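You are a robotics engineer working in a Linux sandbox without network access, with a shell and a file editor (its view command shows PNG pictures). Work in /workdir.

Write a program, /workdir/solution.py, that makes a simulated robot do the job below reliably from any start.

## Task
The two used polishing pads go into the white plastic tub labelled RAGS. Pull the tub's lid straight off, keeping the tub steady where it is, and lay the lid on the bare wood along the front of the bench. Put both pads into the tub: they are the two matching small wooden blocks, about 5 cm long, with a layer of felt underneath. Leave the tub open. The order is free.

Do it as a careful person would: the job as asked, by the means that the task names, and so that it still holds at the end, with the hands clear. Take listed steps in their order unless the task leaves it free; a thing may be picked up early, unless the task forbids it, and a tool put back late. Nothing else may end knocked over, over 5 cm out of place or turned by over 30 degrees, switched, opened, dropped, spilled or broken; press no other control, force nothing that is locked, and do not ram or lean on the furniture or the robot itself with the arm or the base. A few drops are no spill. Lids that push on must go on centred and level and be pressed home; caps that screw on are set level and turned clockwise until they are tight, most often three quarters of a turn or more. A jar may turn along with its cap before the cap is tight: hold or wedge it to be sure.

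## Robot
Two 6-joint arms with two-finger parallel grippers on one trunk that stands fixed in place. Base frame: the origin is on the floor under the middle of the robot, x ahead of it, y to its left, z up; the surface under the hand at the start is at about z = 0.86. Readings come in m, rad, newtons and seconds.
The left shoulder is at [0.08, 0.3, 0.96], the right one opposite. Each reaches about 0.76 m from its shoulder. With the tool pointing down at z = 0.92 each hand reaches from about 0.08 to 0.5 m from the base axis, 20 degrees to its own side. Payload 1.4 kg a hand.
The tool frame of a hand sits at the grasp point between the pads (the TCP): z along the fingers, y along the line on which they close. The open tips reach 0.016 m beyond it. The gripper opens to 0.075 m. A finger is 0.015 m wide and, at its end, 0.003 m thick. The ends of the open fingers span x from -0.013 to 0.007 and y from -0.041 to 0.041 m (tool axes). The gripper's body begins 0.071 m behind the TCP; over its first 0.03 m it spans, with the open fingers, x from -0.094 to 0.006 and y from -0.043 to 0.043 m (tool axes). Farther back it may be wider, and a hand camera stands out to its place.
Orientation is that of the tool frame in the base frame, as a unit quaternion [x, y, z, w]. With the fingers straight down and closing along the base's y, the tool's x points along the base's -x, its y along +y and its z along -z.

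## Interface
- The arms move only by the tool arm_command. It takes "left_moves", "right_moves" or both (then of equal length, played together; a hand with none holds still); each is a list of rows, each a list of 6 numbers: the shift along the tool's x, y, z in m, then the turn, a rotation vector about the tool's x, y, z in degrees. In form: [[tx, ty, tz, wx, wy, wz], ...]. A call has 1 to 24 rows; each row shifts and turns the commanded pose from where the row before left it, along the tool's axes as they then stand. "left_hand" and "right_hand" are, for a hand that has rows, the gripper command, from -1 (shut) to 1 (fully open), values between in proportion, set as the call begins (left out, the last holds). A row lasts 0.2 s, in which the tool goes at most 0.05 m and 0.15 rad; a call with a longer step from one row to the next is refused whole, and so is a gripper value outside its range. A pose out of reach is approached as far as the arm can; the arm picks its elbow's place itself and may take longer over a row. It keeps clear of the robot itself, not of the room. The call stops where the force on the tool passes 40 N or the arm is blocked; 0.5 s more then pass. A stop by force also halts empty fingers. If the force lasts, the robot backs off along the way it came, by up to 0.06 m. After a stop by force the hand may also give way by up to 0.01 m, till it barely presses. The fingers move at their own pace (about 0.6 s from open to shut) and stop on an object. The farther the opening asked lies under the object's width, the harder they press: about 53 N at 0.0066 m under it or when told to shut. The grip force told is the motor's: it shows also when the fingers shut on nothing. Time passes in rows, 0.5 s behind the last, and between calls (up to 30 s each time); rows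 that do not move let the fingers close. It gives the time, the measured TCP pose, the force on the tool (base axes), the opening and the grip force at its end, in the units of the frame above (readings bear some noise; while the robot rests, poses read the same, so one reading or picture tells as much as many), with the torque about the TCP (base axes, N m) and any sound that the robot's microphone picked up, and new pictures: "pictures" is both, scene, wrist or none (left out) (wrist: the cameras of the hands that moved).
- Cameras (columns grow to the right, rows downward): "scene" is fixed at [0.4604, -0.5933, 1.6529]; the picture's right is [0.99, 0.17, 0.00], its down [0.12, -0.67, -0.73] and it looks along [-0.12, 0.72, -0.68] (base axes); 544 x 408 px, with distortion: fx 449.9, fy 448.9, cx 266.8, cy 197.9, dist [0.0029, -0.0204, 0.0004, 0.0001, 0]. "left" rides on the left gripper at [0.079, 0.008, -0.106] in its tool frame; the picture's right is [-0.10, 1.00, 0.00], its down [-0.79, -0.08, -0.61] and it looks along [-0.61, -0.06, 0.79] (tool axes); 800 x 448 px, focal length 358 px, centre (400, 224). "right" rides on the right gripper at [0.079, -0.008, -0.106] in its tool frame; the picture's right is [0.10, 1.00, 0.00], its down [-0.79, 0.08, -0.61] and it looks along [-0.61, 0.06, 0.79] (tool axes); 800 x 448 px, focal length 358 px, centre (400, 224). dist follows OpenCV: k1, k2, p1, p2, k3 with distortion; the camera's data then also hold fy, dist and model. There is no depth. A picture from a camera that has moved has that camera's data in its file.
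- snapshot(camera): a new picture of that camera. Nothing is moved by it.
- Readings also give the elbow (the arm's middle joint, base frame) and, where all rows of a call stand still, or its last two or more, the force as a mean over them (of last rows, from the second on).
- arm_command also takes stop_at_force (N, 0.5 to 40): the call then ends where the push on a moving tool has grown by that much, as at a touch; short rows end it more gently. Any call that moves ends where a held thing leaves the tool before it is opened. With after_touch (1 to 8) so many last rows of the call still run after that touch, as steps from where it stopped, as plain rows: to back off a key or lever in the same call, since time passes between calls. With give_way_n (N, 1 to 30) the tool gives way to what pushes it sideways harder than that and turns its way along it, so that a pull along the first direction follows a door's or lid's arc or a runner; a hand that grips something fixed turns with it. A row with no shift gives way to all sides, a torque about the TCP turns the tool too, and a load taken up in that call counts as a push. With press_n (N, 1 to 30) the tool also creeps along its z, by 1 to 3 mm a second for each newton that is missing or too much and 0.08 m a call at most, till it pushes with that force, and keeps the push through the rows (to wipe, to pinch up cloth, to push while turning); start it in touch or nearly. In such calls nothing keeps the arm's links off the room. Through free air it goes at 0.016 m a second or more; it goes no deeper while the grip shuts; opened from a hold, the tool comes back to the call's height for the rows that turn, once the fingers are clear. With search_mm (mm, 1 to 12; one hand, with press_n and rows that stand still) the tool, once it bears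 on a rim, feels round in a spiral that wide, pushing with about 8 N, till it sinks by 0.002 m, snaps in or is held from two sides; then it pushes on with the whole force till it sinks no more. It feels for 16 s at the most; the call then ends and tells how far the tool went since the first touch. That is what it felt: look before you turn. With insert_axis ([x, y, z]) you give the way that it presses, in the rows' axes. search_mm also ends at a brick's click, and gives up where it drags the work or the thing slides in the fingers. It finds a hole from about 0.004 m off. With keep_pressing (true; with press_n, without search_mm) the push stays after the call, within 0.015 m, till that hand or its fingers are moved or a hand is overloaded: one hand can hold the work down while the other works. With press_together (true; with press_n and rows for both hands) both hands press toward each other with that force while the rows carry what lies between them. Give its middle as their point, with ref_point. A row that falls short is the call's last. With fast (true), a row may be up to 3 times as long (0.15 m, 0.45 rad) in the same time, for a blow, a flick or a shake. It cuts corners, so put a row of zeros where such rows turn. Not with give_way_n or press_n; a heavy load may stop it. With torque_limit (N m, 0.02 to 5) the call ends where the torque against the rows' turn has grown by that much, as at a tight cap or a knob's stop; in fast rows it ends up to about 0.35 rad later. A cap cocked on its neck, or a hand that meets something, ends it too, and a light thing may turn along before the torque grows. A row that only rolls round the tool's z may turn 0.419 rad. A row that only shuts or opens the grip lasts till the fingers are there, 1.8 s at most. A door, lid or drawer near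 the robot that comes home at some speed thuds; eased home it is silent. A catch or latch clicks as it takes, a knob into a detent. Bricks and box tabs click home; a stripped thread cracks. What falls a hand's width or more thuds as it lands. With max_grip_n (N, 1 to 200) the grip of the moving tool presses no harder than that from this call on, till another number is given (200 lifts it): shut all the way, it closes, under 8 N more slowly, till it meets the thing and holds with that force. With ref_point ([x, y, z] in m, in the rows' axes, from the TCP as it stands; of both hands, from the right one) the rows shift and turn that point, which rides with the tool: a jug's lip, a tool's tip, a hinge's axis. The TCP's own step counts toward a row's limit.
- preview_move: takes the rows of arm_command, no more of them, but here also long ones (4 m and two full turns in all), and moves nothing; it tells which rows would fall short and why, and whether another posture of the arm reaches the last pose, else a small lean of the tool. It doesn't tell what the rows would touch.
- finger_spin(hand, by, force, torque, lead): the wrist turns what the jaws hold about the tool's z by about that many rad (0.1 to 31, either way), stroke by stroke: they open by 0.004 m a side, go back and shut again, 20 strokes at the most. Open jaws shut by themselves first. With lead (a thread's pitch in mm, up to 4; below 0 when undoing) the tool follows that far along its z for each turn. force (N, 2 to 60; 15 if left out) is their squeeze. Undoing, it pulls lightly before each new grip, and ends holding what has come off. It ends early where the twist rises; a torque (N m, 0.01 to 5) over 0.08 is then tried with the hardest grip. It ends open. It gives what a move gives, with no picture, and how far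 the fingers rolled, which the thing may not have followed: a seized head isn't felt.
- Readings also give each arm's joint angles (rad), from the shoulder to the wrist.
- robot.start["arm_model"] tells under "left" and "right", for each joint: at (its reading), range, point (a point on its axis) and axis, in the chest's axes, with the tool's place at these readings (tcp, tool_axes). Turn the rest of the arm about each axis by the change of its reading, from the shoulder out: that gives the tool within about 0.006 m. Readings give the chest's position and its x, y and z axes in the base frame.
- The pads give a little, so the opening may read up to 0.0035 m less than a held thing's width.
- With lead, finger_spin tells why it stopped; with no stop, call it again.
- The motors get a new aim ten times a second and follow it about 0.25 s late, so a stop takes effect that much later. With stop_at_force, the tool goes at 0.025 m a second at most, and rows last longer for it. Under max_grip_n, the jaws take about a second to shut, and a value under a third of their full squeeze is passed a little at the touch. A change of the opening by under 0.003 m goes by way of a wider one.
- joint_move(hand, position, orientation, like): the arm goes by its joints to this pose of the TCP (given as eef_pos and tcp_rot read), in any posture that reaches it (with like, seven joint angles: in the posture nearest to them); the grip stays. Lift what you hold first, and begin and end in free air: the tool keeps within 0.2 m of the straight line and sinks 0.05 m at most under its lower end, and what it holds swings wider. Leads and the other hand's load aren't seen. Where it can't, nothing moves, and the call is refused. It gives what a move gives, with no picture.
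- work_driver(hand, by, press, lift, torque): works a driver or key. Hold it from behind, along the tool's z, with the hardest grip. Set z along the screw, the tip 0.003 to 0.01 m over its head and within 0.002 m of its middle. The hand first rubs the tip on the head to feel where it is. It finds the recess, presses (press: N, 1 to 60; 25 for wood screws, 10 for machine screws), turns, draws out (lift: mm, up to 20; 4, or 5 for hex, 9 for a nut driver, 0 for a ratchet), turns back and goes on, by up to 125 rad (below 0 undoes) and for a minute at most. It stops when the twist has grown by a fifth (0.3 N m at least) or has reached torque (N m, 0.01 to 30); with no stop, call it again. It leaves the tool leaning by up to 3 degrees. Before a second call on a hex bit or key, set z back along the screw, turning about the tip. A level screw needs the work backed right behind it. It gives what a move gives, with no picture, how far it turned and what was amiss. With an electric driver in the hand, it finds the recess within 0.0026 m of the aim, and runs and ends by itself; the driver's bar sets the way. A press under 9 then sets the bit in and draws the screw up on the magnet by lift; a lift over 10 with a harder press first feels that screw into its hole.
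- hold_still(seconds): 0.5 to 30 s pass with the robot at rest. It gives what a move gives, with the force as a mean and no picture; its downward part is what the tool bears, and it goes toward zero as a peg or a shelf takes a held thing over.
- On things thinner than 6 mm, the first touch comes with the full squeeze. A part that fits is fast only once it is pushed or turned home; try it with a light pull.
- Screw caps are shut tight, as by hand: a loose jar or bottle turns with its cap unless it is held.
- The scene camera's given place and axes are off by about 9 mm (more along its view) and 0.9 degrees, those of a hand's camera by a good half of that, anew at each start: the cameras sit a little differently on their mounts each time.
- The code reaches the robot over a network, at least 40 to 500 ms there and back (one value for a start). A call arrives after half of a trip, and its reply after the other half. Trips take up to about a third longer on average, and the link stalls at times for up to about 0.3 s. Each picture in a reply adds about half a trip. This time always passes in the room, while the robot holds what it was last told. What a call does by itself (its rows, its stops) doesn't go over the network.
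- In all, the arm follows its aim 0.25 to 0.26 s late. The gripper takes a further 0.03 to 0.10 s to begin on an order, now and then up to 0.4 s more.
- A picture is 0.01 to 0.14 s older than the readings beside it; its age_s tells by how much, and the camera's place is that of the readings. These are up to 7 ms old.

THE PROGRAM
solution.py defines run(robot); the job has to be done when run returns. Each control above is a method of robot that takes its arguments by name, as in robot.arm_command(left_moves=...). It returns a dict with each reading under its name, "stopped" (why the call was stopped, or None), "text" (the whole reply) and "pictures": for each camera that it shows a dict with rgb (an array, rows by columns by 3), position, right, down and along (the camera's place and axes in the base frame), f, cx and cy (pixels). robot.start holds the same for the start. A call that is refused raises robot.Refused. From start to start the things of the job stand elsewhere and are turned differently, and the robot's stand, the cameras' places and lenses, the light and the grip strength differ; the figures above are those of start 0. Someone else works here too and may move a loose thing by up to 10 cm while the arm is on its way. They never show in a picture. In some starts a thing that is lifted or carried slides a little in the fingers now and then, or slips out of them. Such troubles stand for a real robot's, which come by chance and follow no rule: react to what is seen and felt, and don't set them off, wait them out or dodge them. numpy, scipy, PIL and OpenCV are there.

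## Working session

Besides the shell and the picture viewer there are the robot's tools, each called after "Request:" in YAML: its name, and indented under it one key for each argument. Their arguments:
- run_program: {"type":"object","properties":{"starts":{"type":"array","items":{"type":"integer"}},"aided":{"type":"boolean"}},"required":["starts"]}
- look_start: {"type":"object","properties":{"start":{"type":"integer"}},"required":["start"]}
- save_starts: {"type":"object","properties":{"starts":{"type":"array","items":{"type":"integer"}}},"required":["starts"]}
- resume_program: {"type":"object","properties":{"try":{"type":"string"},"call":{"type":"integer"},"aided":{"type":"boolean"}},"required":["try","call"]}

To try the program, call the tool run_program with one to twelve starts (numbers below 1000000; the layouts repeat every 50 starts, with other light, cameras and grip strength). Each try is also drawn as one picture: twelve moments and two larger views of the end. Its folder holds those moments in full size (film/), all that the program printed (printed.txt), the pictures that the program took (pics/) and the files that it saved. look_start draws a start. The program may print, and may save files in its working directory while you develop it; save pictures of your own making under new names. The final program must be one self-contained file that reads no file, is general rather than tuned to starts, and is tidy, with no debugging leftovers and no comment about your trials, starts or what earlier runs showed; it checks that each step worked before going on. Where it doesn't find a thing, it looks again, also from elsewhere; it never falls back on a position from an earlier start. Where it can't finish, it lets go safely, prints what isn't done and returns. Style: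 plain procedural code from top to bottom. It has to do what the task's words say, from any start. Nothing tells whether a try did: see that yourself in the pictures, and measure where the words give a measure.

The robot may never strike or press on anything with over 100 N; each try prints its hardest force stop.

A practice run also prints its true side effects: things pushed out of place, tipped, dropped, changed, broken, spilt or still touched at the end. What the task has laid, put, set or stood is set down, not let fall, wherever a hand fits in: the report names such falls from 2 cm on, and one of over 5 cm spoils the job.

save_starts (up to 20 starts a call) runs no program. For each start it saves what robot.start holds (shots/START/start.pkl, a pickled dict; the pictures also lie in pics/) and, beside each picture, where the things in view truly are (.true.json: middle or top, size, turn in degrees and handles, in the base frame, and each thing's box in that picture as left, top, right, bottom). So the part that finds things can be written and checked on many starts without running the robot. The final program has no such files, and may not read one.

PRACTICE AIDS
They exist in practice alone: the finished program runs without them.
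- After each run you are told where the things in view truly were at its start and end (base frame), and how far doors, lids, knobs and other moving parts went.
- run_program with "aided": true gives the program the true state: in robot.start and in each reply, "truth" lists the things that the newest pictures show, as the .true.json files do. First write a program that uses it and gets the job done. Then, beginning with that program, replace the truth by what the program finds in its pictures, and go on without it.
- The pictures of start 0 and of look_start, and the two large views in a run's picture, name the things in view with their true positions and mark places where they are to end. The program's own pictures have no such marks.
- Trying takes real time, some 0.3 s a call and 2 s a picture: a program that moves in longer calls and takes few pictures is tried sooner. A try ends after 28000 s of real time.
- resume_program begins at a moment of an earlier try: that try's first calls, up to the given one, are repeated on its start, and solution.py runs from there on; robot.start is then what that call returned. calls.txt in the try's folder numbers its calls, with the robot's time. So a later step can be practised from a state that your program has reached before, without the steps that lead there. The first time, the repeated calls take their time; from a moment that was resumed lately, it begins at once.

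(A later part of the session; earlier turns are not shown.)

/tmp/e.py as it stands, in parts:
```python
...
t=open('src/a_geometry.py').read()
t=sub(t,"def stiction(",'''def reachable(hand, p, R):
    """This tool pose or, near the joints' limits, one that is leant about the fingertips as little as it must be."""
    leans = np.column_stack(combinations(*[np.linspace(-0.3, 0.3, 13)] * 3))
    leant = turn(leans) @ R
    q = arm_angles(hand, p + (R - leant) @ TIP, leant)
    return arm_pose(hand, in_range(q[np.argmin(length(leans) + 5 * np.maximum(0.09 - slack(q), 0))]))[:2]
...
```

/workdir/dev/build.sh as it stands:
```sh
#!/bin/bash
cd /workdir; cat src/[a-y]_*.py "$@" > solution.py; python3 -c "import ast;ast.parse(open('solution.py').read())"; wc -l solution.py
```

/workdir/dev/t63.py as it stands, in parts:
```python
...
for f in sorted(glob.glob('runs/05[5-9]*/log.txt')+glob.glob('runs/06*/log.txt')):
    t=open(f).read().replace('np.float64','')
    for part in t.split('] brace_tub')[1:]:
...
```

Request:
run_program:
  starts: [132,139,172,110,158,114,129,113,124,135]
  aided: true

```text
start 132: the program ran to its end; ended at 244 s after 123 calls; force stops 0; side effects: none; picture: runs/077_start132/film.png
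truly, at the start (base frame, m): white tub middle [0.54, 0.14, 0.935], turned 146.0 degrees; felt oil pad middle [0.533, -0.1, 0.874], turned -165.0 degrees; felt wax pad middle [0.421, -0.174, 0.874], turned 167.0 degrees; white tub lid middle [0.54, 0.14, 1.014], turned 146.0 degrees; first new fret middle [0.667, 0.465, 0.894], slid to 0.0 (shut 0.0, open 0.002); sanding block middle [0.715, 0.27, 0.878], turned -2.0 degrees; oil dish middle [0.695, 0.18, 0.874], turned -90.0 degrees; second new fret middle [0.701, 0.465, 0.894], slid to 0.0 (shut 0.0, open 0.002); practice fingerboard middle [0.745, 0.465, 0.875], turned -90.0 degrees; bone nut blank middle [0.735, 0.095, 0.866], turned -82.0 degrees; fret hammer middle [0.775, 0.375, 0.87], turned 0.0 degrees
truly, at the end (base frame, m): white tub middle [0.542, 0.14, 0.935], turned 147.0 degrees; bench front strip top [0.505, -0.65, 0.86], turned -90.0 degrees; felt oil pad middle [0.546, 0.163, 0.89], turned -45.0 degrees; felt wax pad middle [0.538, 0.117, 0.89], turned 68.0 degrees; white tub lid middle [0.496, -0.32, 0.863], turned 88.0 degrees; first new fret middle [0.667, 0.465, 0.894], slid to 0.0 (shut 0.0, open 0.002)
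truly, parts that move: first new fret slides from 0 (shut) to 2 (open) mm: 0 at the start, 0 to 0 on the way, 0 at the end; second new fret slides from 0 (shut) to 2 (open) mm: 0 at the start, 0 to 0 on the way, 0 at the end; A tuning key turns from 0 (shut) to 360 (open) degrees: -0 at the start, -0 to -0 on the way, -0 at the end; D tuning key turns from 0 (shut) to 360 (open) degrees: -0 at the start, -0 to -0 on the way, -0 at the end; low E tuning key turns from 0 (shut) to 360 (open) degrees: -0 at the start, -0 to -0 on the way, -0 at the end; third new fret slides from 0 (shut) to 2 (open) mm: 0 at the start, 0 to 0 on the way, 0 at the end; pickup selector switch turns from -22 (shut) to 22 (open) degrees: -0 at the start, -0 to -0 on the way, -0 at the end; B tuning key turns from 0 (shut) to 360 (open) degrees: 0 at the start, 0 to 0 on the way, 0 at the end
Setback: the left camera does not show the pad where it was expected.

start 139: the program ran to its end; ended at 302 s after 157 calls; force stops 0; side effects: none; picture: runs/077_start139/film.png
truly, at the start (base frame, m): white tub middle [0.53, 0.003, 0.935], turned 5.0 degrees; felt oil pad middle [0.482, -0.105, 0.874], turned -14.0 degrees; felt wax pad middle [0.442, -0.244, 0.874], turned 15.0 degrees; first new fret middle [0.667, 0.465, 0.894], slid to 0.0 (shut 0.0, open 0.002); sanding block middle [0.715, 0.27, 0.878], turned -2.0 degrees; oil dish middle [0.695, 0.18, 0.874], turned -90.0 degrees; second new fret middle [0.701, 0.465, 0.894], slid to 0.0 (shut 0.0, open 0.002); white tub lid middle [0.53, 0.003, 1.014], turned 5.0 degrees; third new fret middle [0.733, 0.465, 0.894], slid to 0.0 (shut 0.0, open 0.002); practice fingerboard middle [0.745, 0.465, 0.875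], turned -90.0 degrees; bone nut blank middle [0.735, 0.095, 0.866], turned -82.0 degrees; guitar bridge middle [0.695, -0.215, 0.869], turned -10.0 degrees; fret hammer middle [0.775, 0.375, 0.87], turned 0.0 degrees; D tuning key middle [0.799, 0.165, 0.905], turned to -0.0 degrees (shut 0.0, open 360.0); steel screw dish middle [0.695, -0.115, 0.872], turned -90.0 degrees; A tuning key middle [0.799, 0.13, 0.914], turned to -0.0 degrees (shut 0.0, open 360.0)
truly, at the end (base frame, m): white tub middle [0.534, 0.006, 0.935], turned 3.0 degrees; bench front strip top [0.505, -0.65, 0.86], turned -90.0 degrees; felt oil pad middle [0.503, 0.004, 0.878], turned 87.0 degrees; felt wax pad middle [0.56, 0.003, 0.88], turned 55.0 degrees; white tub lid middle [0.512, 0.195, 0.863], turned 89.0 degrees
truly, parts that move: first new fret slides from 0 (shut) to 2 (open) mm: 0 at the start, 0 to 0 on the way, 0 at the end; second new fret slides from 0 (shut) to 2 (open) mm: 0 at the start, 0 to 0 on the way, 0 at the end; third new fret slides from 0 (shut) to 2 (open) mm: 0 at the start, 0 to 0 on the way, 0 at the end; D tuning key turns from 0 (shut) to 360 (open) degrees: -0 at the start, -0 to -0 on the way, -0 at the end; A tuning key turns from 0 (shut) to 360 (open) degrees: -0 at the start, -0 to -0 on the way, -0 at the end; low E tuning key turns from 0 (shut) to 360 (open) degrees: -0 at the start, -0 to -0 on the way, -0 at the end; pickup selector switch turns from -22 (shut) to 22 (open) degrees: -0 at the start, -0 to -0 on the way, -0 at the end; high E tuning key turns from 0 (shut) to 360 (open) degrees: 0 at the start, 0 to 0 on the way, 0 at the end
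Setback: stopped in row 3 (left hand): the held thing left the tool; the commanded pose is now the measured one.
Setback: the right camera does not show the pad where it was expected.

start 172: the program ran to its end; ended at 271 s after 127 calls; force stops 0; side effects: none; picture: runs/077_start172/film.png
truly, at the start (base frame, m): white tub middle [0.529, 0.268, 0.935], turned 162.0 degrees; felt oil pad middle [0.552, 0.041, 0.874], turned -160.0 degrees; felt wax pad middle [0.589, -0.046, 0.874], turned 55.0 degrees; white tub lid middle [0.529, 0.268, 1.014], turned 162.0 degrees; oil dish middle [0.695, 0.28, 0.874], turned -90.0 degrees; sanding block middle [0.715, 0.37, 0.878], turned -2.0 degrees; steel screw dish middle [0.695, -0.015, 0.872], turned -90.0 degrees; bone nut blank middle [0.735, 0.195, 0.866], turned -82.0 degrees; first new fret middle [0.667, 0.565, 0.894], slid to 0.0 (shut 0.0, open 0.002)
truly, at the end (base frame, m): white tub middle [0.531, 0.276, 0.935], turned 162.0 degrees; bench front strip top [0.505, -0.55, 0.86], turned -90.0 degrees; felt oil pad middle [0.548, 0.292, 0.89], turned 159.0 degrees; white tub lid middle [0.498, -0.183, 0.863], turned 90.0 degrees
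truly, parts that move: first new fret slides from 0 (shut) to 2 (open) mm: 0 at the start, 0 to 0 on the way, 0 at the end; low E tuning key turns from 0 (shut) to 360 (open) degrees: -0 at the start, -0 to -0 on the way, -0 at the end; A tuning key turns from 0 (shut) to 360 (open) degrees: -0 at the start, -0 to -0 on the way, -0 at the end; D tuning key turns from 0 (shut) to 360 (open) degrees: -0 at the start, -0 to -0 on the way, -0 at the end; second new fret slides from 0 (shut) to 2 (open) mm: 0 at the start, 0 to 0 on the way, 0 at the end; pickup selector switch turns from -22 (shut) to 22 (open) degrees: -0 at the start, -0 to -0 on the way, -0 at the end; high E tuning key turns from 0 (shut) to 360 (open) degrees: 0 at the start, 0 to 0 on the way, 0 at the end; third new fret slides from 0 (shut) to 2 (open) mm: 0 at the start, 0 to 0 on the way, 0 at the end

start 110: the program ran to its end; ended at 278 s after 118 calls; force stops 0; side effects: none; picture: runs/077_start110/film.png
truly, at the start (base frame, m): white tub middle [0.527, 0.224, 0.935], turned 104.0 degrees; felt oil pad middle [0.604, -0.078, 0.874], turned -100.0 degrees; felt wax pad middle [0.524, -0.118, 0.874], turned -126.0 degrees; white tub lid middle [0.527, 0.224, 1.014], turned 104.0 degrees; guitar bridge middle [0.695, -0.115, 0.869], turned -10.0 degrees; oil dish middle [0.695, 0.28, 0.874], turned -90.0 degrees; steel screw dish middle [0.695, -0.015, 0.872], turned -90.0 degrees; sanding block middle [0.715, 0.37, 0.878], turned -2.0 degrees; bone nut blank middle [0.735, 0.195, 0.866], turned -82.0 degrees
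truly, at the end (base frame, m): white tub middle [0.532, 0.227, 0.935], turned 106.0 degrees; bench front strip top [0.505, -0.55, 0.86], turned -90.0 degrees; felt oil pad middle [0.508, 0.233, 0.908], turned -82.0 degrees
truly, parts that move: low E tuning key turns from 0 (shut) to 360 (open) degrees: -0 at the start, -0 to -0 on the way, -0 at the end; A tuning key turns from 0 (shut) to 360 (open) degrees: -0 at the start, -0 to -0 on the way, -0 at the end; D tuning key turns from 0 (shut) to 360 (open) degrees: -0 at the start, -0 to -0 on the way, -0 at the end; high E tuning key turns from 0 (shut) to 360 (open) degrees: 0 at the start, 0 to 0 on the way, 0 at the end; B tuning key turns from 0 (shut) to 360 (open) degrees: 0 at the start, 0 to 0 on the way, 0 at the end; pickup selector switch turns from -22 (shut) to 22 (open) degrees: -0 at the start, -0 to -0 on the way, -0 at the end; first new fret slides from 0 (shut) to 2 (open) mm: 0 at the start, 0 to 0 on the way, 0 at the end; second new fret slides from 0 (shut) to 2 (open) mm: 0 at the start, 0 to 0 on the way, 0 at the end

start 158: the program ran to its end; ended at 201 s after 110 calls; force stops 0; side effects: none; picture: runs/077_start158/film.png
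truly, at the start (base frame, m): white tub middle [0.539, 0.138, 0.935], turned -141.0 degrees; felt oil pad middle [0.551, -0.169, 0.874], turned -137.0 degrees; felt wax pad middle [0.477, -0.147, 0.874], turned 161.0 degrees; white tub lid middle [0.539, 0.138, 1.014], turned -141.0 degrees; oil dish middle [0.695, 0.23, 0.874], turned -90.0 degrees; sanding block middle [0.715, 0.32, 0.878], turned -2.0 degrees; guitar bridge middle [0.695, -0.165, 0.869], turned -10.0 degrees; green buffing compound bar middle [0.753, -0.218, 0.871], turned -84.0 degrees; bone nut blank middle [0.735, 0.145, 0.866], turned -82.0 degrees; steel screw dish middle [0.695, -0.065, 0.872], turned -90.0 degrees; practice fingerboard middle [0.745, 0.515, 0.875], turned -90.0 degrees; D tuning key middle [0.799, 0.215, 0.905], turned to -0.0 degrees (shut 0.0, open 360.0); fret hammer middle [0.775, 0.425, 0.87], turned 0.0 degrees; A tuning key middle [0.799, 0.18, 0.914], turned to -0.0 degrees (shut 0.0, open 360.0); low E tuning key middle [0.799, 0.145, 0.922], turned to -0.0 degrees (shut 0.0, open 360.0); old toothbrush middle [0.765, -0.07, 0.871], turned -88.0 degrees
truly, at the end (base frame, m): white tub middle [0.545, 0.145, 0.935], turned -141.0 degrees; bench front strip top [0.505, -0.6, 0.86], turned -90.0 degrees; white tub lid middle [0.505, -0.323, 0.863], turned 178.0 degrees
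truly, parts that move: D tuning key turns from 0 (shut) to 360 (open) degrees: -0 at the start, -0 to -0 on the way, -0 at the end; A tuning key turns from 0 (shut) to 360 (open) degrees: -0 at the start, -0 to -0 on the way, -0 at the end; low E tuning key turns from 0 (shut) to 360 (open) degrees: -0 at the start, -0 to -0 on the way, -0 at the end; first new fret slides from 0 (shut) to 2 (open) mm: 0 at the start, 0 to 0 on the way, 0 at the end; second new fret slides from 0 (shut) to 2 (open) mm: 0 at the start, 0 to 0 on the way, 0 at the end; third new fret slides from 0 (shut) to 2 (open) mm: 0 at the start, 0 to 0 on the way, 0 at the end; G tuning key turns from 0 (shut) to 360 (open) degrees: 0 at the start, 0 to 0 on the way, 0 at the end; B tuning key turns from 0 (shut) to 360 (open) degrees: 0 at the start, 0 to 0 on the way, 0 at the end

start 114: the program ran to its end; ended at 236 s after 118 calls; force stops 0; side effects: none; picture: runs/077_start114/film.png
truly, at the start (base frame, m): white tub middle [0.609, 0.063, 0.935], turned -11.0 degrees; bench front strip top [0.605, -0.55, 0.86], turned -90.0 degrees; felt oil pad middle [0.685, -0.065, 0.874], turned -164.0 degrees; felt wax pad middle [0.549, -0.109, 0.874], turned -127.0 degrees; white tub lid middle [0.609, 0.063, 1.014], turned -11.0 degrees; oil dish middle [0.795, 0.28, 0.874], turned -90.0 degrees; sanding block middle [0.815, 0.37, 0.878], turned -2.0 degrees; guitar bridge middle [0.795, -0.115, 0.869], turned -10.0 degrees
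truly, at the end (base frame, m): white tub middle [0.615, 0.062, 0.935], turned -11.0 degrees; bench front strip top [0.605, -0.55, 0.86], turned -90.0 degrees; felt oil pad middle [0.606, 0.072, 0.906], turned 139.0 degrees; white tub lid middle [0.616, -0.28, 0.863], turned -91.0 degrees
truly, parts that move: pickup selector switch turns from -22 (shut) to 22 (open) degrees: -0 at the start, -0 to -0 on the way, -0 at the end; A tuning key turns from 0 (shut) to 360 (open) degrees: -0 at the start, -0 to -0 on the way, -0 at the end; D tuning key turns from 0 (shut) to 360 (open) degrees: -0 at the start, -0 to -0 on the way, -0 at the end; first new fret slides from 0 (shut) to 2 (open) mm: 0 at the start, 0 to 0 on the way, 0 at the end; low E tuning key turns from 0 (shut) to 360 (open) degrees: -0 at the start, -0 to -0 on the way, -0 at the end; high E tuning key turns from 0 (shut) to 360 (open) degrees: 0 at the start, 0 to 0 on the way, 0 at the end; B tuning key turns from 0 (shut) to 360 (open) degrees: 0 at the start, 0 to 0 on the way, 0 at the end
Setback: the right camera does not show the pad where it was expected.

start 129: the program ran to its end; ended at 225 s after 117 calls; force stops 0; side effects: none; picture: runs/077_start129/film.png
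truly, at the start (base frame, m): white tub middle [0.513, 0.145, 0.935], turned 93.0 degrees; felt oil pad middle [0.406, -0.235, 0.874], turned 159.0 degrees; felt wax pad middle [0.443, -0.111, 0.874], turned -76.0 degrees; white tub lid middle [0.513, 0.145, 1.014], turned 93.0 degrees; practice fingerboard middle [0.695, 0.465, 0.875], turned -90.0 degrees
truly, at the end (base frame, m): white tub middle [0.516, 0.147, 0.935], turned 91.0 degrees; bench front strip top [0.455, -0.65, 0.86], turned -90.0 degrees; felt oil pad middle [0.517, 0.111, 0.88], turned 175.0 degrees; felt wax pad middle [0.528, 0.153, 0.89], turned 116.0 degrees; white tub lid middle [0.442, 0.385, 0.863], turned 45.0 degrees
truly, parts that move: first new fret slides from 0 (shut) to 2 (open) mm: 0 at the start, 0 to 0 on the way, 0 at the end; second new fret slides from 0 (shut) to 2 (open) mm: 0 at the start, 0 to 0 on the way, 0 at the end; low E tuning key turns from 0 (shut) to 360 (open) degrees: -0 at the start, -0 to -0 on the way, -0 at the end; A tuning key turns from 0 (shut) to 360 (open) degrees: -0 at the start, -0 to -0 on the way, -0 at the end; D tuning key turns from 0 (shut) to 360 (open) degrees: -0 at the start, -0 to -0 on the way, -0 at the end; pickup selector switch turns from -22 (shut) to 22 (open) degrees: -0 at the start, -0 to -0 on the way, -0 at the end; third new fret slides from 0 (shut) to 2 (open) mm: 0 at the start, 0 to 0 on the way, 0 at the end; high E tuning key turns from 0 (shut) to 360 (open) degrees: 0 at the start, 0 to 0 on the way, 0 at the end

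start 113: the program ran to its end; ended at 237 s after 113 calls; force stops 0; side effects: none; picture: runs/077_start113/film.png
truly, at the start (base frame, m): white tub middle [0.54, 0.072, 0.935], turned -164.0 degrees; felt oil pad middle [0.586, -0.053, 0.874], turned -115.0 degrees; felt wax pad middle [0.45, -0.045, 0.874], turned 23.0 degrees; white tub lid middle [0.54, 0.072, 1.014], turned -164.0 degrees; oil dish middle [0.695, 0.23, 0.874], turned -90.0 degrees; sanding block middle [0.715, 0.32, 0.878], turned -2.0 degrees; guitar bridge middle [0.695, -0.165, 0.869], turned -10.0 degrees; green buffing compound bar middle [0.753, -0.218, 0.871], turned -84.0 degrees; bone nut blank middle [0.735, 0.145, 0.866], turned -82.0 degrees; steel screw dish middle [0.695, -0.065, 0.872], turned -90.0 degrees; practice fingerboard middle [0.745, 0.515, 0.875], turned -90.0 degrees; D tuning key middle [0.799, 0.215, 0.905], turned to -0.0 degrees (shut 0.0, open 360.0); fret hammer middle [0.775, 0.425, 0.87], turned 0.0 degrees; A tuning key middle [0.799, 0.18, 0.914], turned to -0.0 degrees (shut 0.0, open 360.0); low E tuning key middle [0.799, 0.145, 0.922], turned to -0.0 degrees (shut 0.0, open 360.0); old toothbrush middle [0.765, -0.07, 0.871], turned -88.0 degrees
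truly, at the end (base frame, m): white tub middle [0.548, 0.072, 0.935], turned -163.0 degrees; bench front strip top [0.505, -0.6, 0.86], turned -90.0 degrees; felt wax pad middle [0.52, 0.052, 0.89], turned -118.0 degrees; white tub lid middle [0.522, -0.229, 0.863], turned 94.0 degrees
truly, parts that move: D tuning key turns from 0 (shut) to 360 (open) degrees: -0 at the start, -0 to -0 on the way, -0 at the end; A tuning key turns from 0 (shut) to 360 (open) degrees: -0 at the start, -0 to -0 on the way, -0 at the end; low E tuning key turns from 0 (shut) to 360 (open) degrees: -0 at the start, -0 to -0 on the way, -0 at the end; pickup selector switch turns from -22 (shut) to 22 (open) degrees: -0 at the start, -0 to -0 on the way, -0 at the end; high E tuning key turns from 0 (shut) to 360 (open) degrees: 0 at the start, 0 to 0 on the way, 0 at the end; first new fret slides from 0 (shut) to 2 (open) mm: 0 at the start, 0 to 0 on the way, 0 at the end; B tuning key turns from 0 (shut) to 360 (open) degrees: 0 at the start, 0 to 0 on the way, 0 at the end

start 124: the program ran to its end; ended at 226 s after 109 calls; force stops 0; side effects: none; picture: runs/077_start124/film.png
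truly, at the start (base frame, m): white tub middle [0.525, 0.17, 0.935], turned -139.0 degrees; felt oil pad middle [0.58, -0.203, 0.874], turned 86.0 degrees; felt wax pad middle [0.469, -0.132, 0.874], turned 104.0 degrees; white tub lid middle [0.525, 0.17, 1.014], turned -139.0 degrees; guitar bridge middle [0.695, -0.165, 0.869], turned -10.0 degrees; steel screw dish middle [0.695, -0.065, 0.872], turned -90.0 degrees; practice fingerboard middle [0.745, 0.515, 0.875], turned -90.0 degrees
truly, at the end (base frame, m): white tub middle [0.529, 0.171, 0.935], turned -138.0 degrees; bench front strip top [0.505, -0.6, 0.86], turned -90.0 degrees; white tub lid middle [0.502, -0.321, 0.863], turned -177.0 degrees
truly, parts that move: A tuning key turns from 0 (shut) to 360 (open) degrees: -0 at the start, -0 to -0 on the way, -0 at the end; D tuning key turns from 0 (shut) to 360 (open) degrees: -0 at the start, -0 to -0 on the way, -0 at the end; first new fret slides from 0 (shut) to 2 (open) mm: 0 at the start, 0 to 0 on the way, 0 at the end; low E tuning key turns from 0 (shut) to 360 (open) degrees: -0 at the start, -0 to -0 on the way, -0 at the end; pickup selector switch turns from -22 (shut) to 22 (open) degrees: -0 at the start, -0 to -0 on the way, -0 at the end; bass thumbwheel turns from 0 (shut) to 360 (open) degrees: 0 at the start, 0 to 0 on the way, 0 at the end

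start 135: the program ran to its end; ended at 259 s after 122 calls; force stops 0; side effects: none; picture: runs/077_start135/film.png
truly, at the start (base frame, m): white tub middle [0.535, 0.128, 0.935], turned 14.0 degrees; bench front strip top [0.505, -0.6, 0.86], turned -90.0 degrees; felt oil pad middle [0.446, -0.111, 0.874], turned 115.0 degrees; felt wax pad middle [0.407, -0.205, 0.874], turned -30.0 degrees; white tub lid middle [0.535, 0.128, 1.014], turned 14.0 degrees; oil dish middle [0.695, 0.23, 0.874], turned -90.0 degrees; sanding block middle [0.715, 0.32, 0.878], turned -2.0 degrees; guitar bridge middle [0.695, -0.165, 0.869], turned -10.0 degrees; first new fret middle [0.667, 0.515, 0.894], slid to 0.0 (shut 0.0, open 0.002); green buffing compound bar middle [0.753, -0.218, 0.871], turned -84.0 degrees; bone nut blank middle [0.735, 0.145, 0.866], turned -82.0 degrees; steel screw dish middle [0.695, -0.065, 0.872], turned -90.0 degrees; practice fingerboard middle [0.745, 0.515, 0.875], turned -90.0 degrees; D tuning key middle [0.799, 0.215, 0.905], turned to -0.0 degrees (shut 0.0, open 360.0); fret hammer middle [0.775, 0.425, 0.87], turned 0.0 degrees; A tuning key middle [0.799, 0.18, 0.914], turned to -0.0 degrees (shut 0.0, open 360.0)
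truly, at the end (base frame, m): white tub middle [0.542, 0.131, 0.935], turned 16.0 degrees; bench front strip top [0.505, -0.6, 0.86], turned -90.0 degrees; felt oil pad middle [0.501, 0.119, 0.89], turned -148.0 degrees; white tub lid middle [0.531, -0.36, 0.863], turned -77.0 degrees
truly, parts that move: first new fret slides from 0 (shut) to 2 (open) mm: 0 at the start, 0 to 0 on the way, 0 at the end; D tuning key turns from 0 (shut) to 360 (open) degrees: -0 at the start, -0 to -0 on the way, -0 at the end; A tuning key turns from 0 (shut) to 360 (open) degrees: -0 at the start, -0 to -0 on the way, -0 at the end; low E tuning key turns from 0 (shut) to 360 (open) degrees: -0 at the start, -0 to -0 on the way, -0 at the end; pickup selector switch turns from -22 (shut) to 22 (open) degrees: -0 at the start, -0 to -0 on the way, -0 at the end; second new fret slides from 0 (shut) to 2 (open) mm: 0 at the start, 0 to 0 on the way, 0 at the end; third new fret slides from 0 (shut) to 2 (open) mm: 0 at the start, 0 to 0 on the way, 0 at the end; G tuning key turns from 0 (shut) to 360 (open) degrees: 0 at the start, 0 to 0 on the way, 0 at the end
Setback: the left camera does not show the pad where it was expected.
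```

```bash
cd /workdir/runs; grep -v "search\|pads \|look_" 077_start139/log.txt | sed 's/oil pad.*t0 w/w/; s/np.float64//g' | cut -c1-200 | sed -n 2,34p; for n in 132 139 114 135; do echo "== $n"; grep -h -B8 -A1 "SETBACK in pick_pad" 077_start$n/log.txt | grep -v "grasp\|release" | sed 's/ite tub.*oil pad/oil/' | cut -c1-170; done
```

```text
[7 t=12]   plan 0.50 left {'left': (-85, 'skew', 10, 'pitch', -0.06, 'roll', -1, 'shift', 0.014, 'half', 0.047), 'right': (95, 'skew', -24, 'pitch', -0.0, 'roll', 1, 'shift', -0.014, 'half', 0.047)}
[7 t=12] brace_tub
[10 t=26]   v04 sight left shut_tub_edges score 0.45 h 0.147 at [ 0.531 -0.002  0.082] vs truth [ 1. -5.] -0deg dz 2.6 tilt 3.3 (3.2s)
[11 t=26]   v05 sight right shut_tub_edges score 0.59 h 0.124 at [0.543 0.008 0.059] vs truth [13.  5.] -2deg dz -0.2 tilt 1.2 (3.0s)
[13 t=38]   settle 2 {'left': array([ 1., -0.,  0.]), 'right': array([0., 1., 2.])}
[14 t=38]   v06 sight left shut_tub_edges score 0.54 h 0.139 at [ 0.531 -0.001  0.075] vs truth [ 1. -4.] -1deg dz 2.5 tilt 3.2 (0.7s)
[15 t=38]   v07 sight right shut_tub_edges score 0.60 h 0.132 at [0.54  0.009 0.063] vs truth [10.  6.] -1deg dz -0.3 tilt 1.0 (0.6s)
[16 t=38]   after brace_tub ite tub:[0.53, 0.003, 0.935]y5t0 tub lid:[0.53, 0.003, 1.014]y5t0 w [0.003, 0.004]
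[16 t=38] loosen_lid
[19 t=46]   settle 3 {'left': array([ 0., -0.,  0.]), 'right': array([ 1.,  1., -0.])}
[20 t=47]   settle 1 {'left': array([ 0.,  2., -0.]), 'right': array([-0., -1.,  2.])}
[21 t=49]   press {'left': array([-0.3, -0.6,  0.4]), 'right': array([-1. ,  0.9,  0.3])} {'left': array([ 3.,  3., -1.]), 'right': array([ 0., -3.,  1.])}
[22 t=51]   press {'left': array([-0.5, -1.4,  0.5]), 'right': array([-1.4,  1.8,  0. ])} {'left': array([-0.,  7., -1.]), 'right': array([ 3., -5.,  1.])}
[23 t=52]   grip left 0.011 -> 0.0108 0.0 true tcp [0.548 0.07  1.   ]
[24 t=54]    ! None pop
[24 t=54]   grip left 0.015 -> 0.0148 0.1 true tcp [0.549 0.07  1.   ]
[25 t=55]   grip left 0.022 -> 0.0217 0.0 true tcp [0.548 0.07  1.001]
[26 t=57]   press {'left': array([0.4, 0.3, 2.9]), 'right': array([-0.5, -0.1,  0.3])} {'left': array([-2.,  2.,  0.]), 'right': array([ 2., -1.,  1.])}
[27 t=59]   press {'left': array([0.7, 0.5, 2.7]), 'right': array([ 0.6, -0.9, -0.3])} {'left': array([-2.,  1.,  0.]), 'right': array([ 1., -0.,  0.])}
[28 t=59]   after loosen_lid ite tub:[0.531, 0.004, 0.935]y6t0 tub lid:[0.531, 0.004, 1.017]y6t3 w [0.0218, 0.004]
[29 t=61]   grip left 0.004 -> 0.0036 0.2 true tcp [0.55  0.07  0.999]
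[30 t=62] draw_lid
[33 t=66]   settle 2 {'left': array([1., 1., 3.])}
[35 t=69]   settle 2 {'left': array([ 1.,  1., -2.])}
[36 t=72]   grip left 0 -> 0.0062 12.7 true tcp [0.551 0.067 1.015]
[37 t=74]   settle 1 {'left': array([-0., -1., -0.])}
[38 t=75]    ! stopped in row 3 (left hand): the held thing left the tool; the commanded pose is now the measured one None
[38 t=75]   SETBACK in draw_lid stopped in row 3 (left hand): the held thing left the tool; the commanded pose is now the measured one
[39 t=75]   after draw_lid ite tub:[0.532, 0.003, 0.935]y5t0 tub lid:[0.531, -0.016, 1.014]y-2t0 w [0.0, 0.004]
[42 t=81]   settle 2 {'left': array([ 1., -1., -4.])}
[42 t=81] loosen_lid
[43 t=84]   settle 1 {'left': array([-1.,  1., -0.]), 'right': array([ 1., -1., -1.])}
[44 t=86]   settle 1 {'left': array([ 0., -0.,  2.]), 'right': array([-0., -2., -1.])}
== 132
[66 t=128]   v11 pads 1: 0.40[ -6. -16.   1.] 0.22[-37.  -8.  89.] 0.18[-16. -21. -80.] 0.16FALSE[ 0.37 -0.19  1.4 ]
[66 t=128]   v11 sight left pad_edges score 0.45 h 0.100 at [ 0.429 -0.197  2.921] vs truth [  8. -23.] 0deg dz 9.1 tilt 3.3 (0.2s)
[67 t=131]   settle 1 {'left': array([-0.,  3., -4.])}
[68 t=131]   v12 sight left pad_edges score 0.24 h 0.037 at [ 0.402 -0.191  2.93 ] vs truth [-83.   1.] -11deg dz -5.4 tilt 6.6 (0.2s)
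[68 t=131]   SETBACK in pick_pad the left camera does not show the pad where it was expected
[69 t=131]   after pick_pad oil:[0.533, -0.1, 0.874]y-165t0 wax pad:[0.485, -0.192, 0.874]y179t0 w [0.0747, 0.0041]
== 139
[126 t=239]   v16 pads 1: 0.42[0. 5. 1.] 0.27[ 18.  41. -82.] 0.23FALSE[ 0.49 -0.06  1.61] 0.21[ 0. -0. -2.]
[126 t=239]   v16 sight right pad_edges score 0.45 h 0.082 at [ 0.485 -0.104  2.895] vs truth [3. 1.] -0deg dz -0.2 tilt 3.1 (0.2s)
[128 t=243]   settle 2 {'right': array([-3.,  1., -1.])}
[129 t=243]   v17 sight right pad_edges score 0.19 h 0.045 at [ 0.477 -0.122  2.916] vs truth [13. 34.] -3deg dz -15.8 tilt 0.3 (0.2s)
[129 t=243]   SETBACK in pick_pad the right camera does not show the pad where it was expected
[130 t=243]   after pick_pad oil:[0.464, -0.156, 0.874]y-10t0 wax pad:[0.559, 0.005, 0.88]y49t90 w [0.026, 0.0749]
== 114
[63 t=121]   v10 sight right open_tub_edges score 0.59 h 0.220 at [0.599 0.082 3.005] vs truth [-14.  19.] 2deg dz -13.5 tilt 4.8 (2.1s)
[63 t=121]   v10 pads 2: 0.51[-18.  -3.  -1.] 0.48[-13.  -2.  -1.] 0.43[-15.   1.  -3.] 0.23FALSE[0.56 0.2  1.52]
[63 t=121] pick_pad
[65 t=127]   v11 pads 0: 0.32FALSE[ 0.74 -0.02  2.02] 0.21FALSE[ 0.74 -0.02  2.88] 0.19FALSE[ 0.73 -0.02  0.82] 0.19FALSE[0.69 0.01 2.3 ]
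[65 t=127]   SETBACK in pick_pad the right camera does not show the pad where it was expected
[66 t=127]   after pick_pad oil:[0.685, -0.065, 0.874]y-164t0 wax pad:[0.549, -0.109, 0.874]y-127t0 w [0.0043, 0.0751]
== 135
[91 t=188]   v16 pads 1: 0.47[2. 4. 3.] 0.28[-1.  9.  4.] 0.26FALSE[ 0.39 -0.08  1.55] 0.25FALSE[ 0.39 -0.1   1.56]
[91 t=188]   v16 sight left pad_edges score 0.48 h 0.084 at [ 0.447 -0.107  2.049] vs truth [1. 4.] 2deg dz 3.3 tilt 2.8 (0.2s)
[92 t=191]   settle 1 {'left': array([ 1., -0.,  3.])}
[93 t=191]   v17 sight left pad_edges score 0.07 h 0.056 at [ 0.436 -0.116  2.037] vs truth [-54. -82.] -2deg dz -7.7 tilt 2.6 (0.2s)
[93 t=191]   SETBACK in pick_pad the left camera does not show the pad where it was expected
[94 t=191]   after pick_pad oil:[0.49, -0.034, 0.874]y119t0 wax pad:[0.549, 0.121, 0.878]y0t0 w [0.075, 0.0042]
```

```bash
cd /workdir; dev/build.sh; cp solution.py dev/final_v2.py; awk 'length>120' solution.py; grep -n "truth\|open(\|pickle\|import \|TODO\|start [0-9]\|trial" solution.py; python3 - <<'EOF'
import ast,re
src=open('solution.py').read(); t=ast.parse(src)
names=[n.name for n in t.body if isinstance(n,(ast.FunctionDef,ast.ClassDef))]
for n in t.body:
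    if isinstance(n,ast.Assign):
        for x in n.targets: names+= [e.id for e in (x.elts if isinstance(x,ast.Tuple) else [x])]
print("unused:",[n for n in names if len(re.findall(r'\b'+n+r'\b',src))<2], "dups:",{n for n in names if names.count(n)>1})
import builtins, symtable
def walk(tb):
    for c in tb.get_children():
        for sym in c.get_symbols():
            if sym.is_global() and sym.get_name() not in top and not hasattr(builtins,sym.get_name()): print("undefined",c.get_name(),sym.get_name())
        walk(c)
tb=symtable.symtable(src,'s','exec'); top={s.get_name() for s in tb.get_symbols() if s.is_assigned() or s.is_imported() or s.is_namespace()}
walk(tb)
EOF
sed -n '/^def let_go/,/^def squeeze/p;/^def push_lid_back/,/^def fork_lid/p;/^def take_off_lid/,/^# ---/p' solution.py
```

```text
1578 solution.py
8:from collections import namedtuple
9:from contextlib import suppress
10:from itertools import chain
11:from types import SimpleNamespace
13:import cv2
14:import numpy as np
15:from scipy.spatial.transform import Rotation
633:        trial = nudged(camera, step)
634:        points, directions = edges(trial[0])
635:        pixels, normals = edge_pixels(view, points, directions, trial)
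640:        J = edge_jacobian(view, points[seen], normals[seen], trial)
unused: ['run'] dups: set()
def let_go(s, hand, opening):
    """Open the fingers; if they are empty they stay shut, so as not to catch on anything."""
    s.held, s.load[hand] = None, ()
    if opening_of(s, hand) > EMPTY_OPENING:
        set_grip(s, hand, opening)


def take_hold(s, hand, name, width, open_to, force=FULL_GRIP):
    """Shut the fingers on a thing of that width; anything else is let go again."""
    set_grip(s, hand, 0, force=force)
    if abs(opening_of(s, hand) + 0.001 - width) > 0.003 + 0.06 * width:
        let_go(s, hand, open_to)
        raise Setback(f"the {hand} hand did not get hold of the {name}")
    s.held = SimpleNamespace(hand=hand, name=name, width=width, taken_at=true_pose(s, hand))


def check_hold(s):
    """Make sure that the held thing is still between the fingers."""
    held = s.held
    if opening_of(s, held.hand) < EMPTY_OPENING:
        s.held, s.load[held.hand] = None, ()
        raise Setback(f"the {held.name} has slipped out of the {held.hand} hand")


def brace_tub(s, plan):
    """Bring both hands up to opposite walls and let their cameras measure where they stand."""
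    for hand, hold in plan.holds.items():
        forget_error(s, hand)
        travel(s, hand, *off_wall(s, hold, STAND_OFF), rest=2, openings={hand: BRACE_OPENING})
    edges, least = (open_tub_edges, ASKEW_SCORE) if s.lid_loose else (shut_tub_edges, TUB_SCORE)
    expected = s.tub
    offset = sight_tub(s, SIDE, edges, 0.054, least)
    if length(offset) > 0.045 and not missed_at(s, expected):
        s.misses.append(expected)  # if the scene camera shows it there once more, that camera is off
        raise Setback("the tub is not where it was expected")
    shift_scene(s, offset)
    settle(s, {hand: off_wall(s, hold, 0.06) for hand, hold in plan.holds.items()}, tries=2)
    sight_tub(s, SIDE, edges, 0.018, least, again=True)
    for hand, (shift, _) in s.error.items():  # a loose lid can pass for the rim, so the heights seen first are kept
        shift[2] = plan.height_errors.setdefault(hand, shift[2])


def squeeze(s, plan, rests, force):
def push_lid_back(s, plan):
    """Slide a lid that lies askew on the tub toward the hand that is to take it, till its far edge is flush.

    That hand still steadies the tub. The other comes out from under the lid and pushes till it bears on the wall.
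    """
    hand = OTHER[plan.hand]
    p, R = off_wall(s, plan.holds[hand], 0)
    rise = RIM + 0.002 - BACKING_HEIGHT
    for out, up in ((0.06, 0), (0.06, rise), (0.01, rise), (-0.005, rise), (0.06, rise), (0.06, 0), (0.008, 0), (0, 0)):
        settle(s, {hand: (p + out * plan.inward + up * UP, R)}, tries=2, near=0.0025)


def fork_lid(s, plan, distances, rise=0.0):
def take_off_lid(s):
    """Loosen the lid, lift it and lay it down; one that falls back onto the tub is pushed straight and taken again."""
    askew = s.lid_loose
    plan = s.brace = s.brace if askew else plan_brace(s)
    hand = plan.hand
    s.spent.append(hand)
    brace_tub(s, plan)
    for last_try in (False, True):
        loosen_lid(s, plan)
        set_grip(s, hand, BRACE_OPENING, rest=1)
        if askew:
            push_lid_back(s, plan)
        shift_hand(s, hand, -(0.05 if askew else 0.02) * plan.inward, 0.007, rest=0)
        try:
            if not (askew and lid_juts_out(s, plan)):
                draw_lid(s, plan)
            lift_lid(s, plan)
            break
        except Setback as trouble:
            if last_try or opening_of(s, hand) > EMPTY_OPENING:
                raise
            print(f"Setback: {trouble}.")
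        askew, s.held, s.load[hand] = True, None, ()
        shift_hand(s, hand, -0.05 * plan.inward, rest=0, openings={hand: BRACE_OPENING})
        settle(s, {hand: off_wall(s, plan.holds[hand], 0.06)}, tries=2)
    lay_lid(s)


# ---------------------------------------------------------------- the pads
```

```bash
cd /workdir; sed -i 's/\btrial\b/moved/g' src/c_vision.py; dev/build.sh; cp solution.py dev/final_v2.py; sed -n 628,648p solution.py
```

```text
1578 solution.py

def fit_camera(view, edges, camera, step, reaches, doubt):
    """Refine the step that takes a camera, given in a thing's axes, to where the thing's edges fit."""
    stiffness = np.diag(np.repeat(4 / np.square(doubt), 3))
    for reach in reaches:
        moved = nudged(camera, step)
        points, directions = edges(moved[0])
        pixels, normals = edge_pixels(view, points, directions, moved)
        seen = in_sight(view, pixels)
        if seen.sum() < 20:
            return 0.0, step
        offsets, worth = nearest_edges(view, pixels[seen], normals[seen], reach)
        J = edge_jacobian(view, points[seen], normals[seen], moved)
        change = np.zeros(6)
        for _ in range(4):
            weighted = J.T * worth / (1 + ((offsets - J @ change) / (0.35 * reach)) ** 2)
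            change = np.linalg.solve(weighted @ J + stiffness, weighted @ offsets - stiffness @ step)
        step = step + change
    return (worth * np.exp(-0.5 * (offsets - J @ change) ** 2)).sum() / (seen.sum() + 8), step
```

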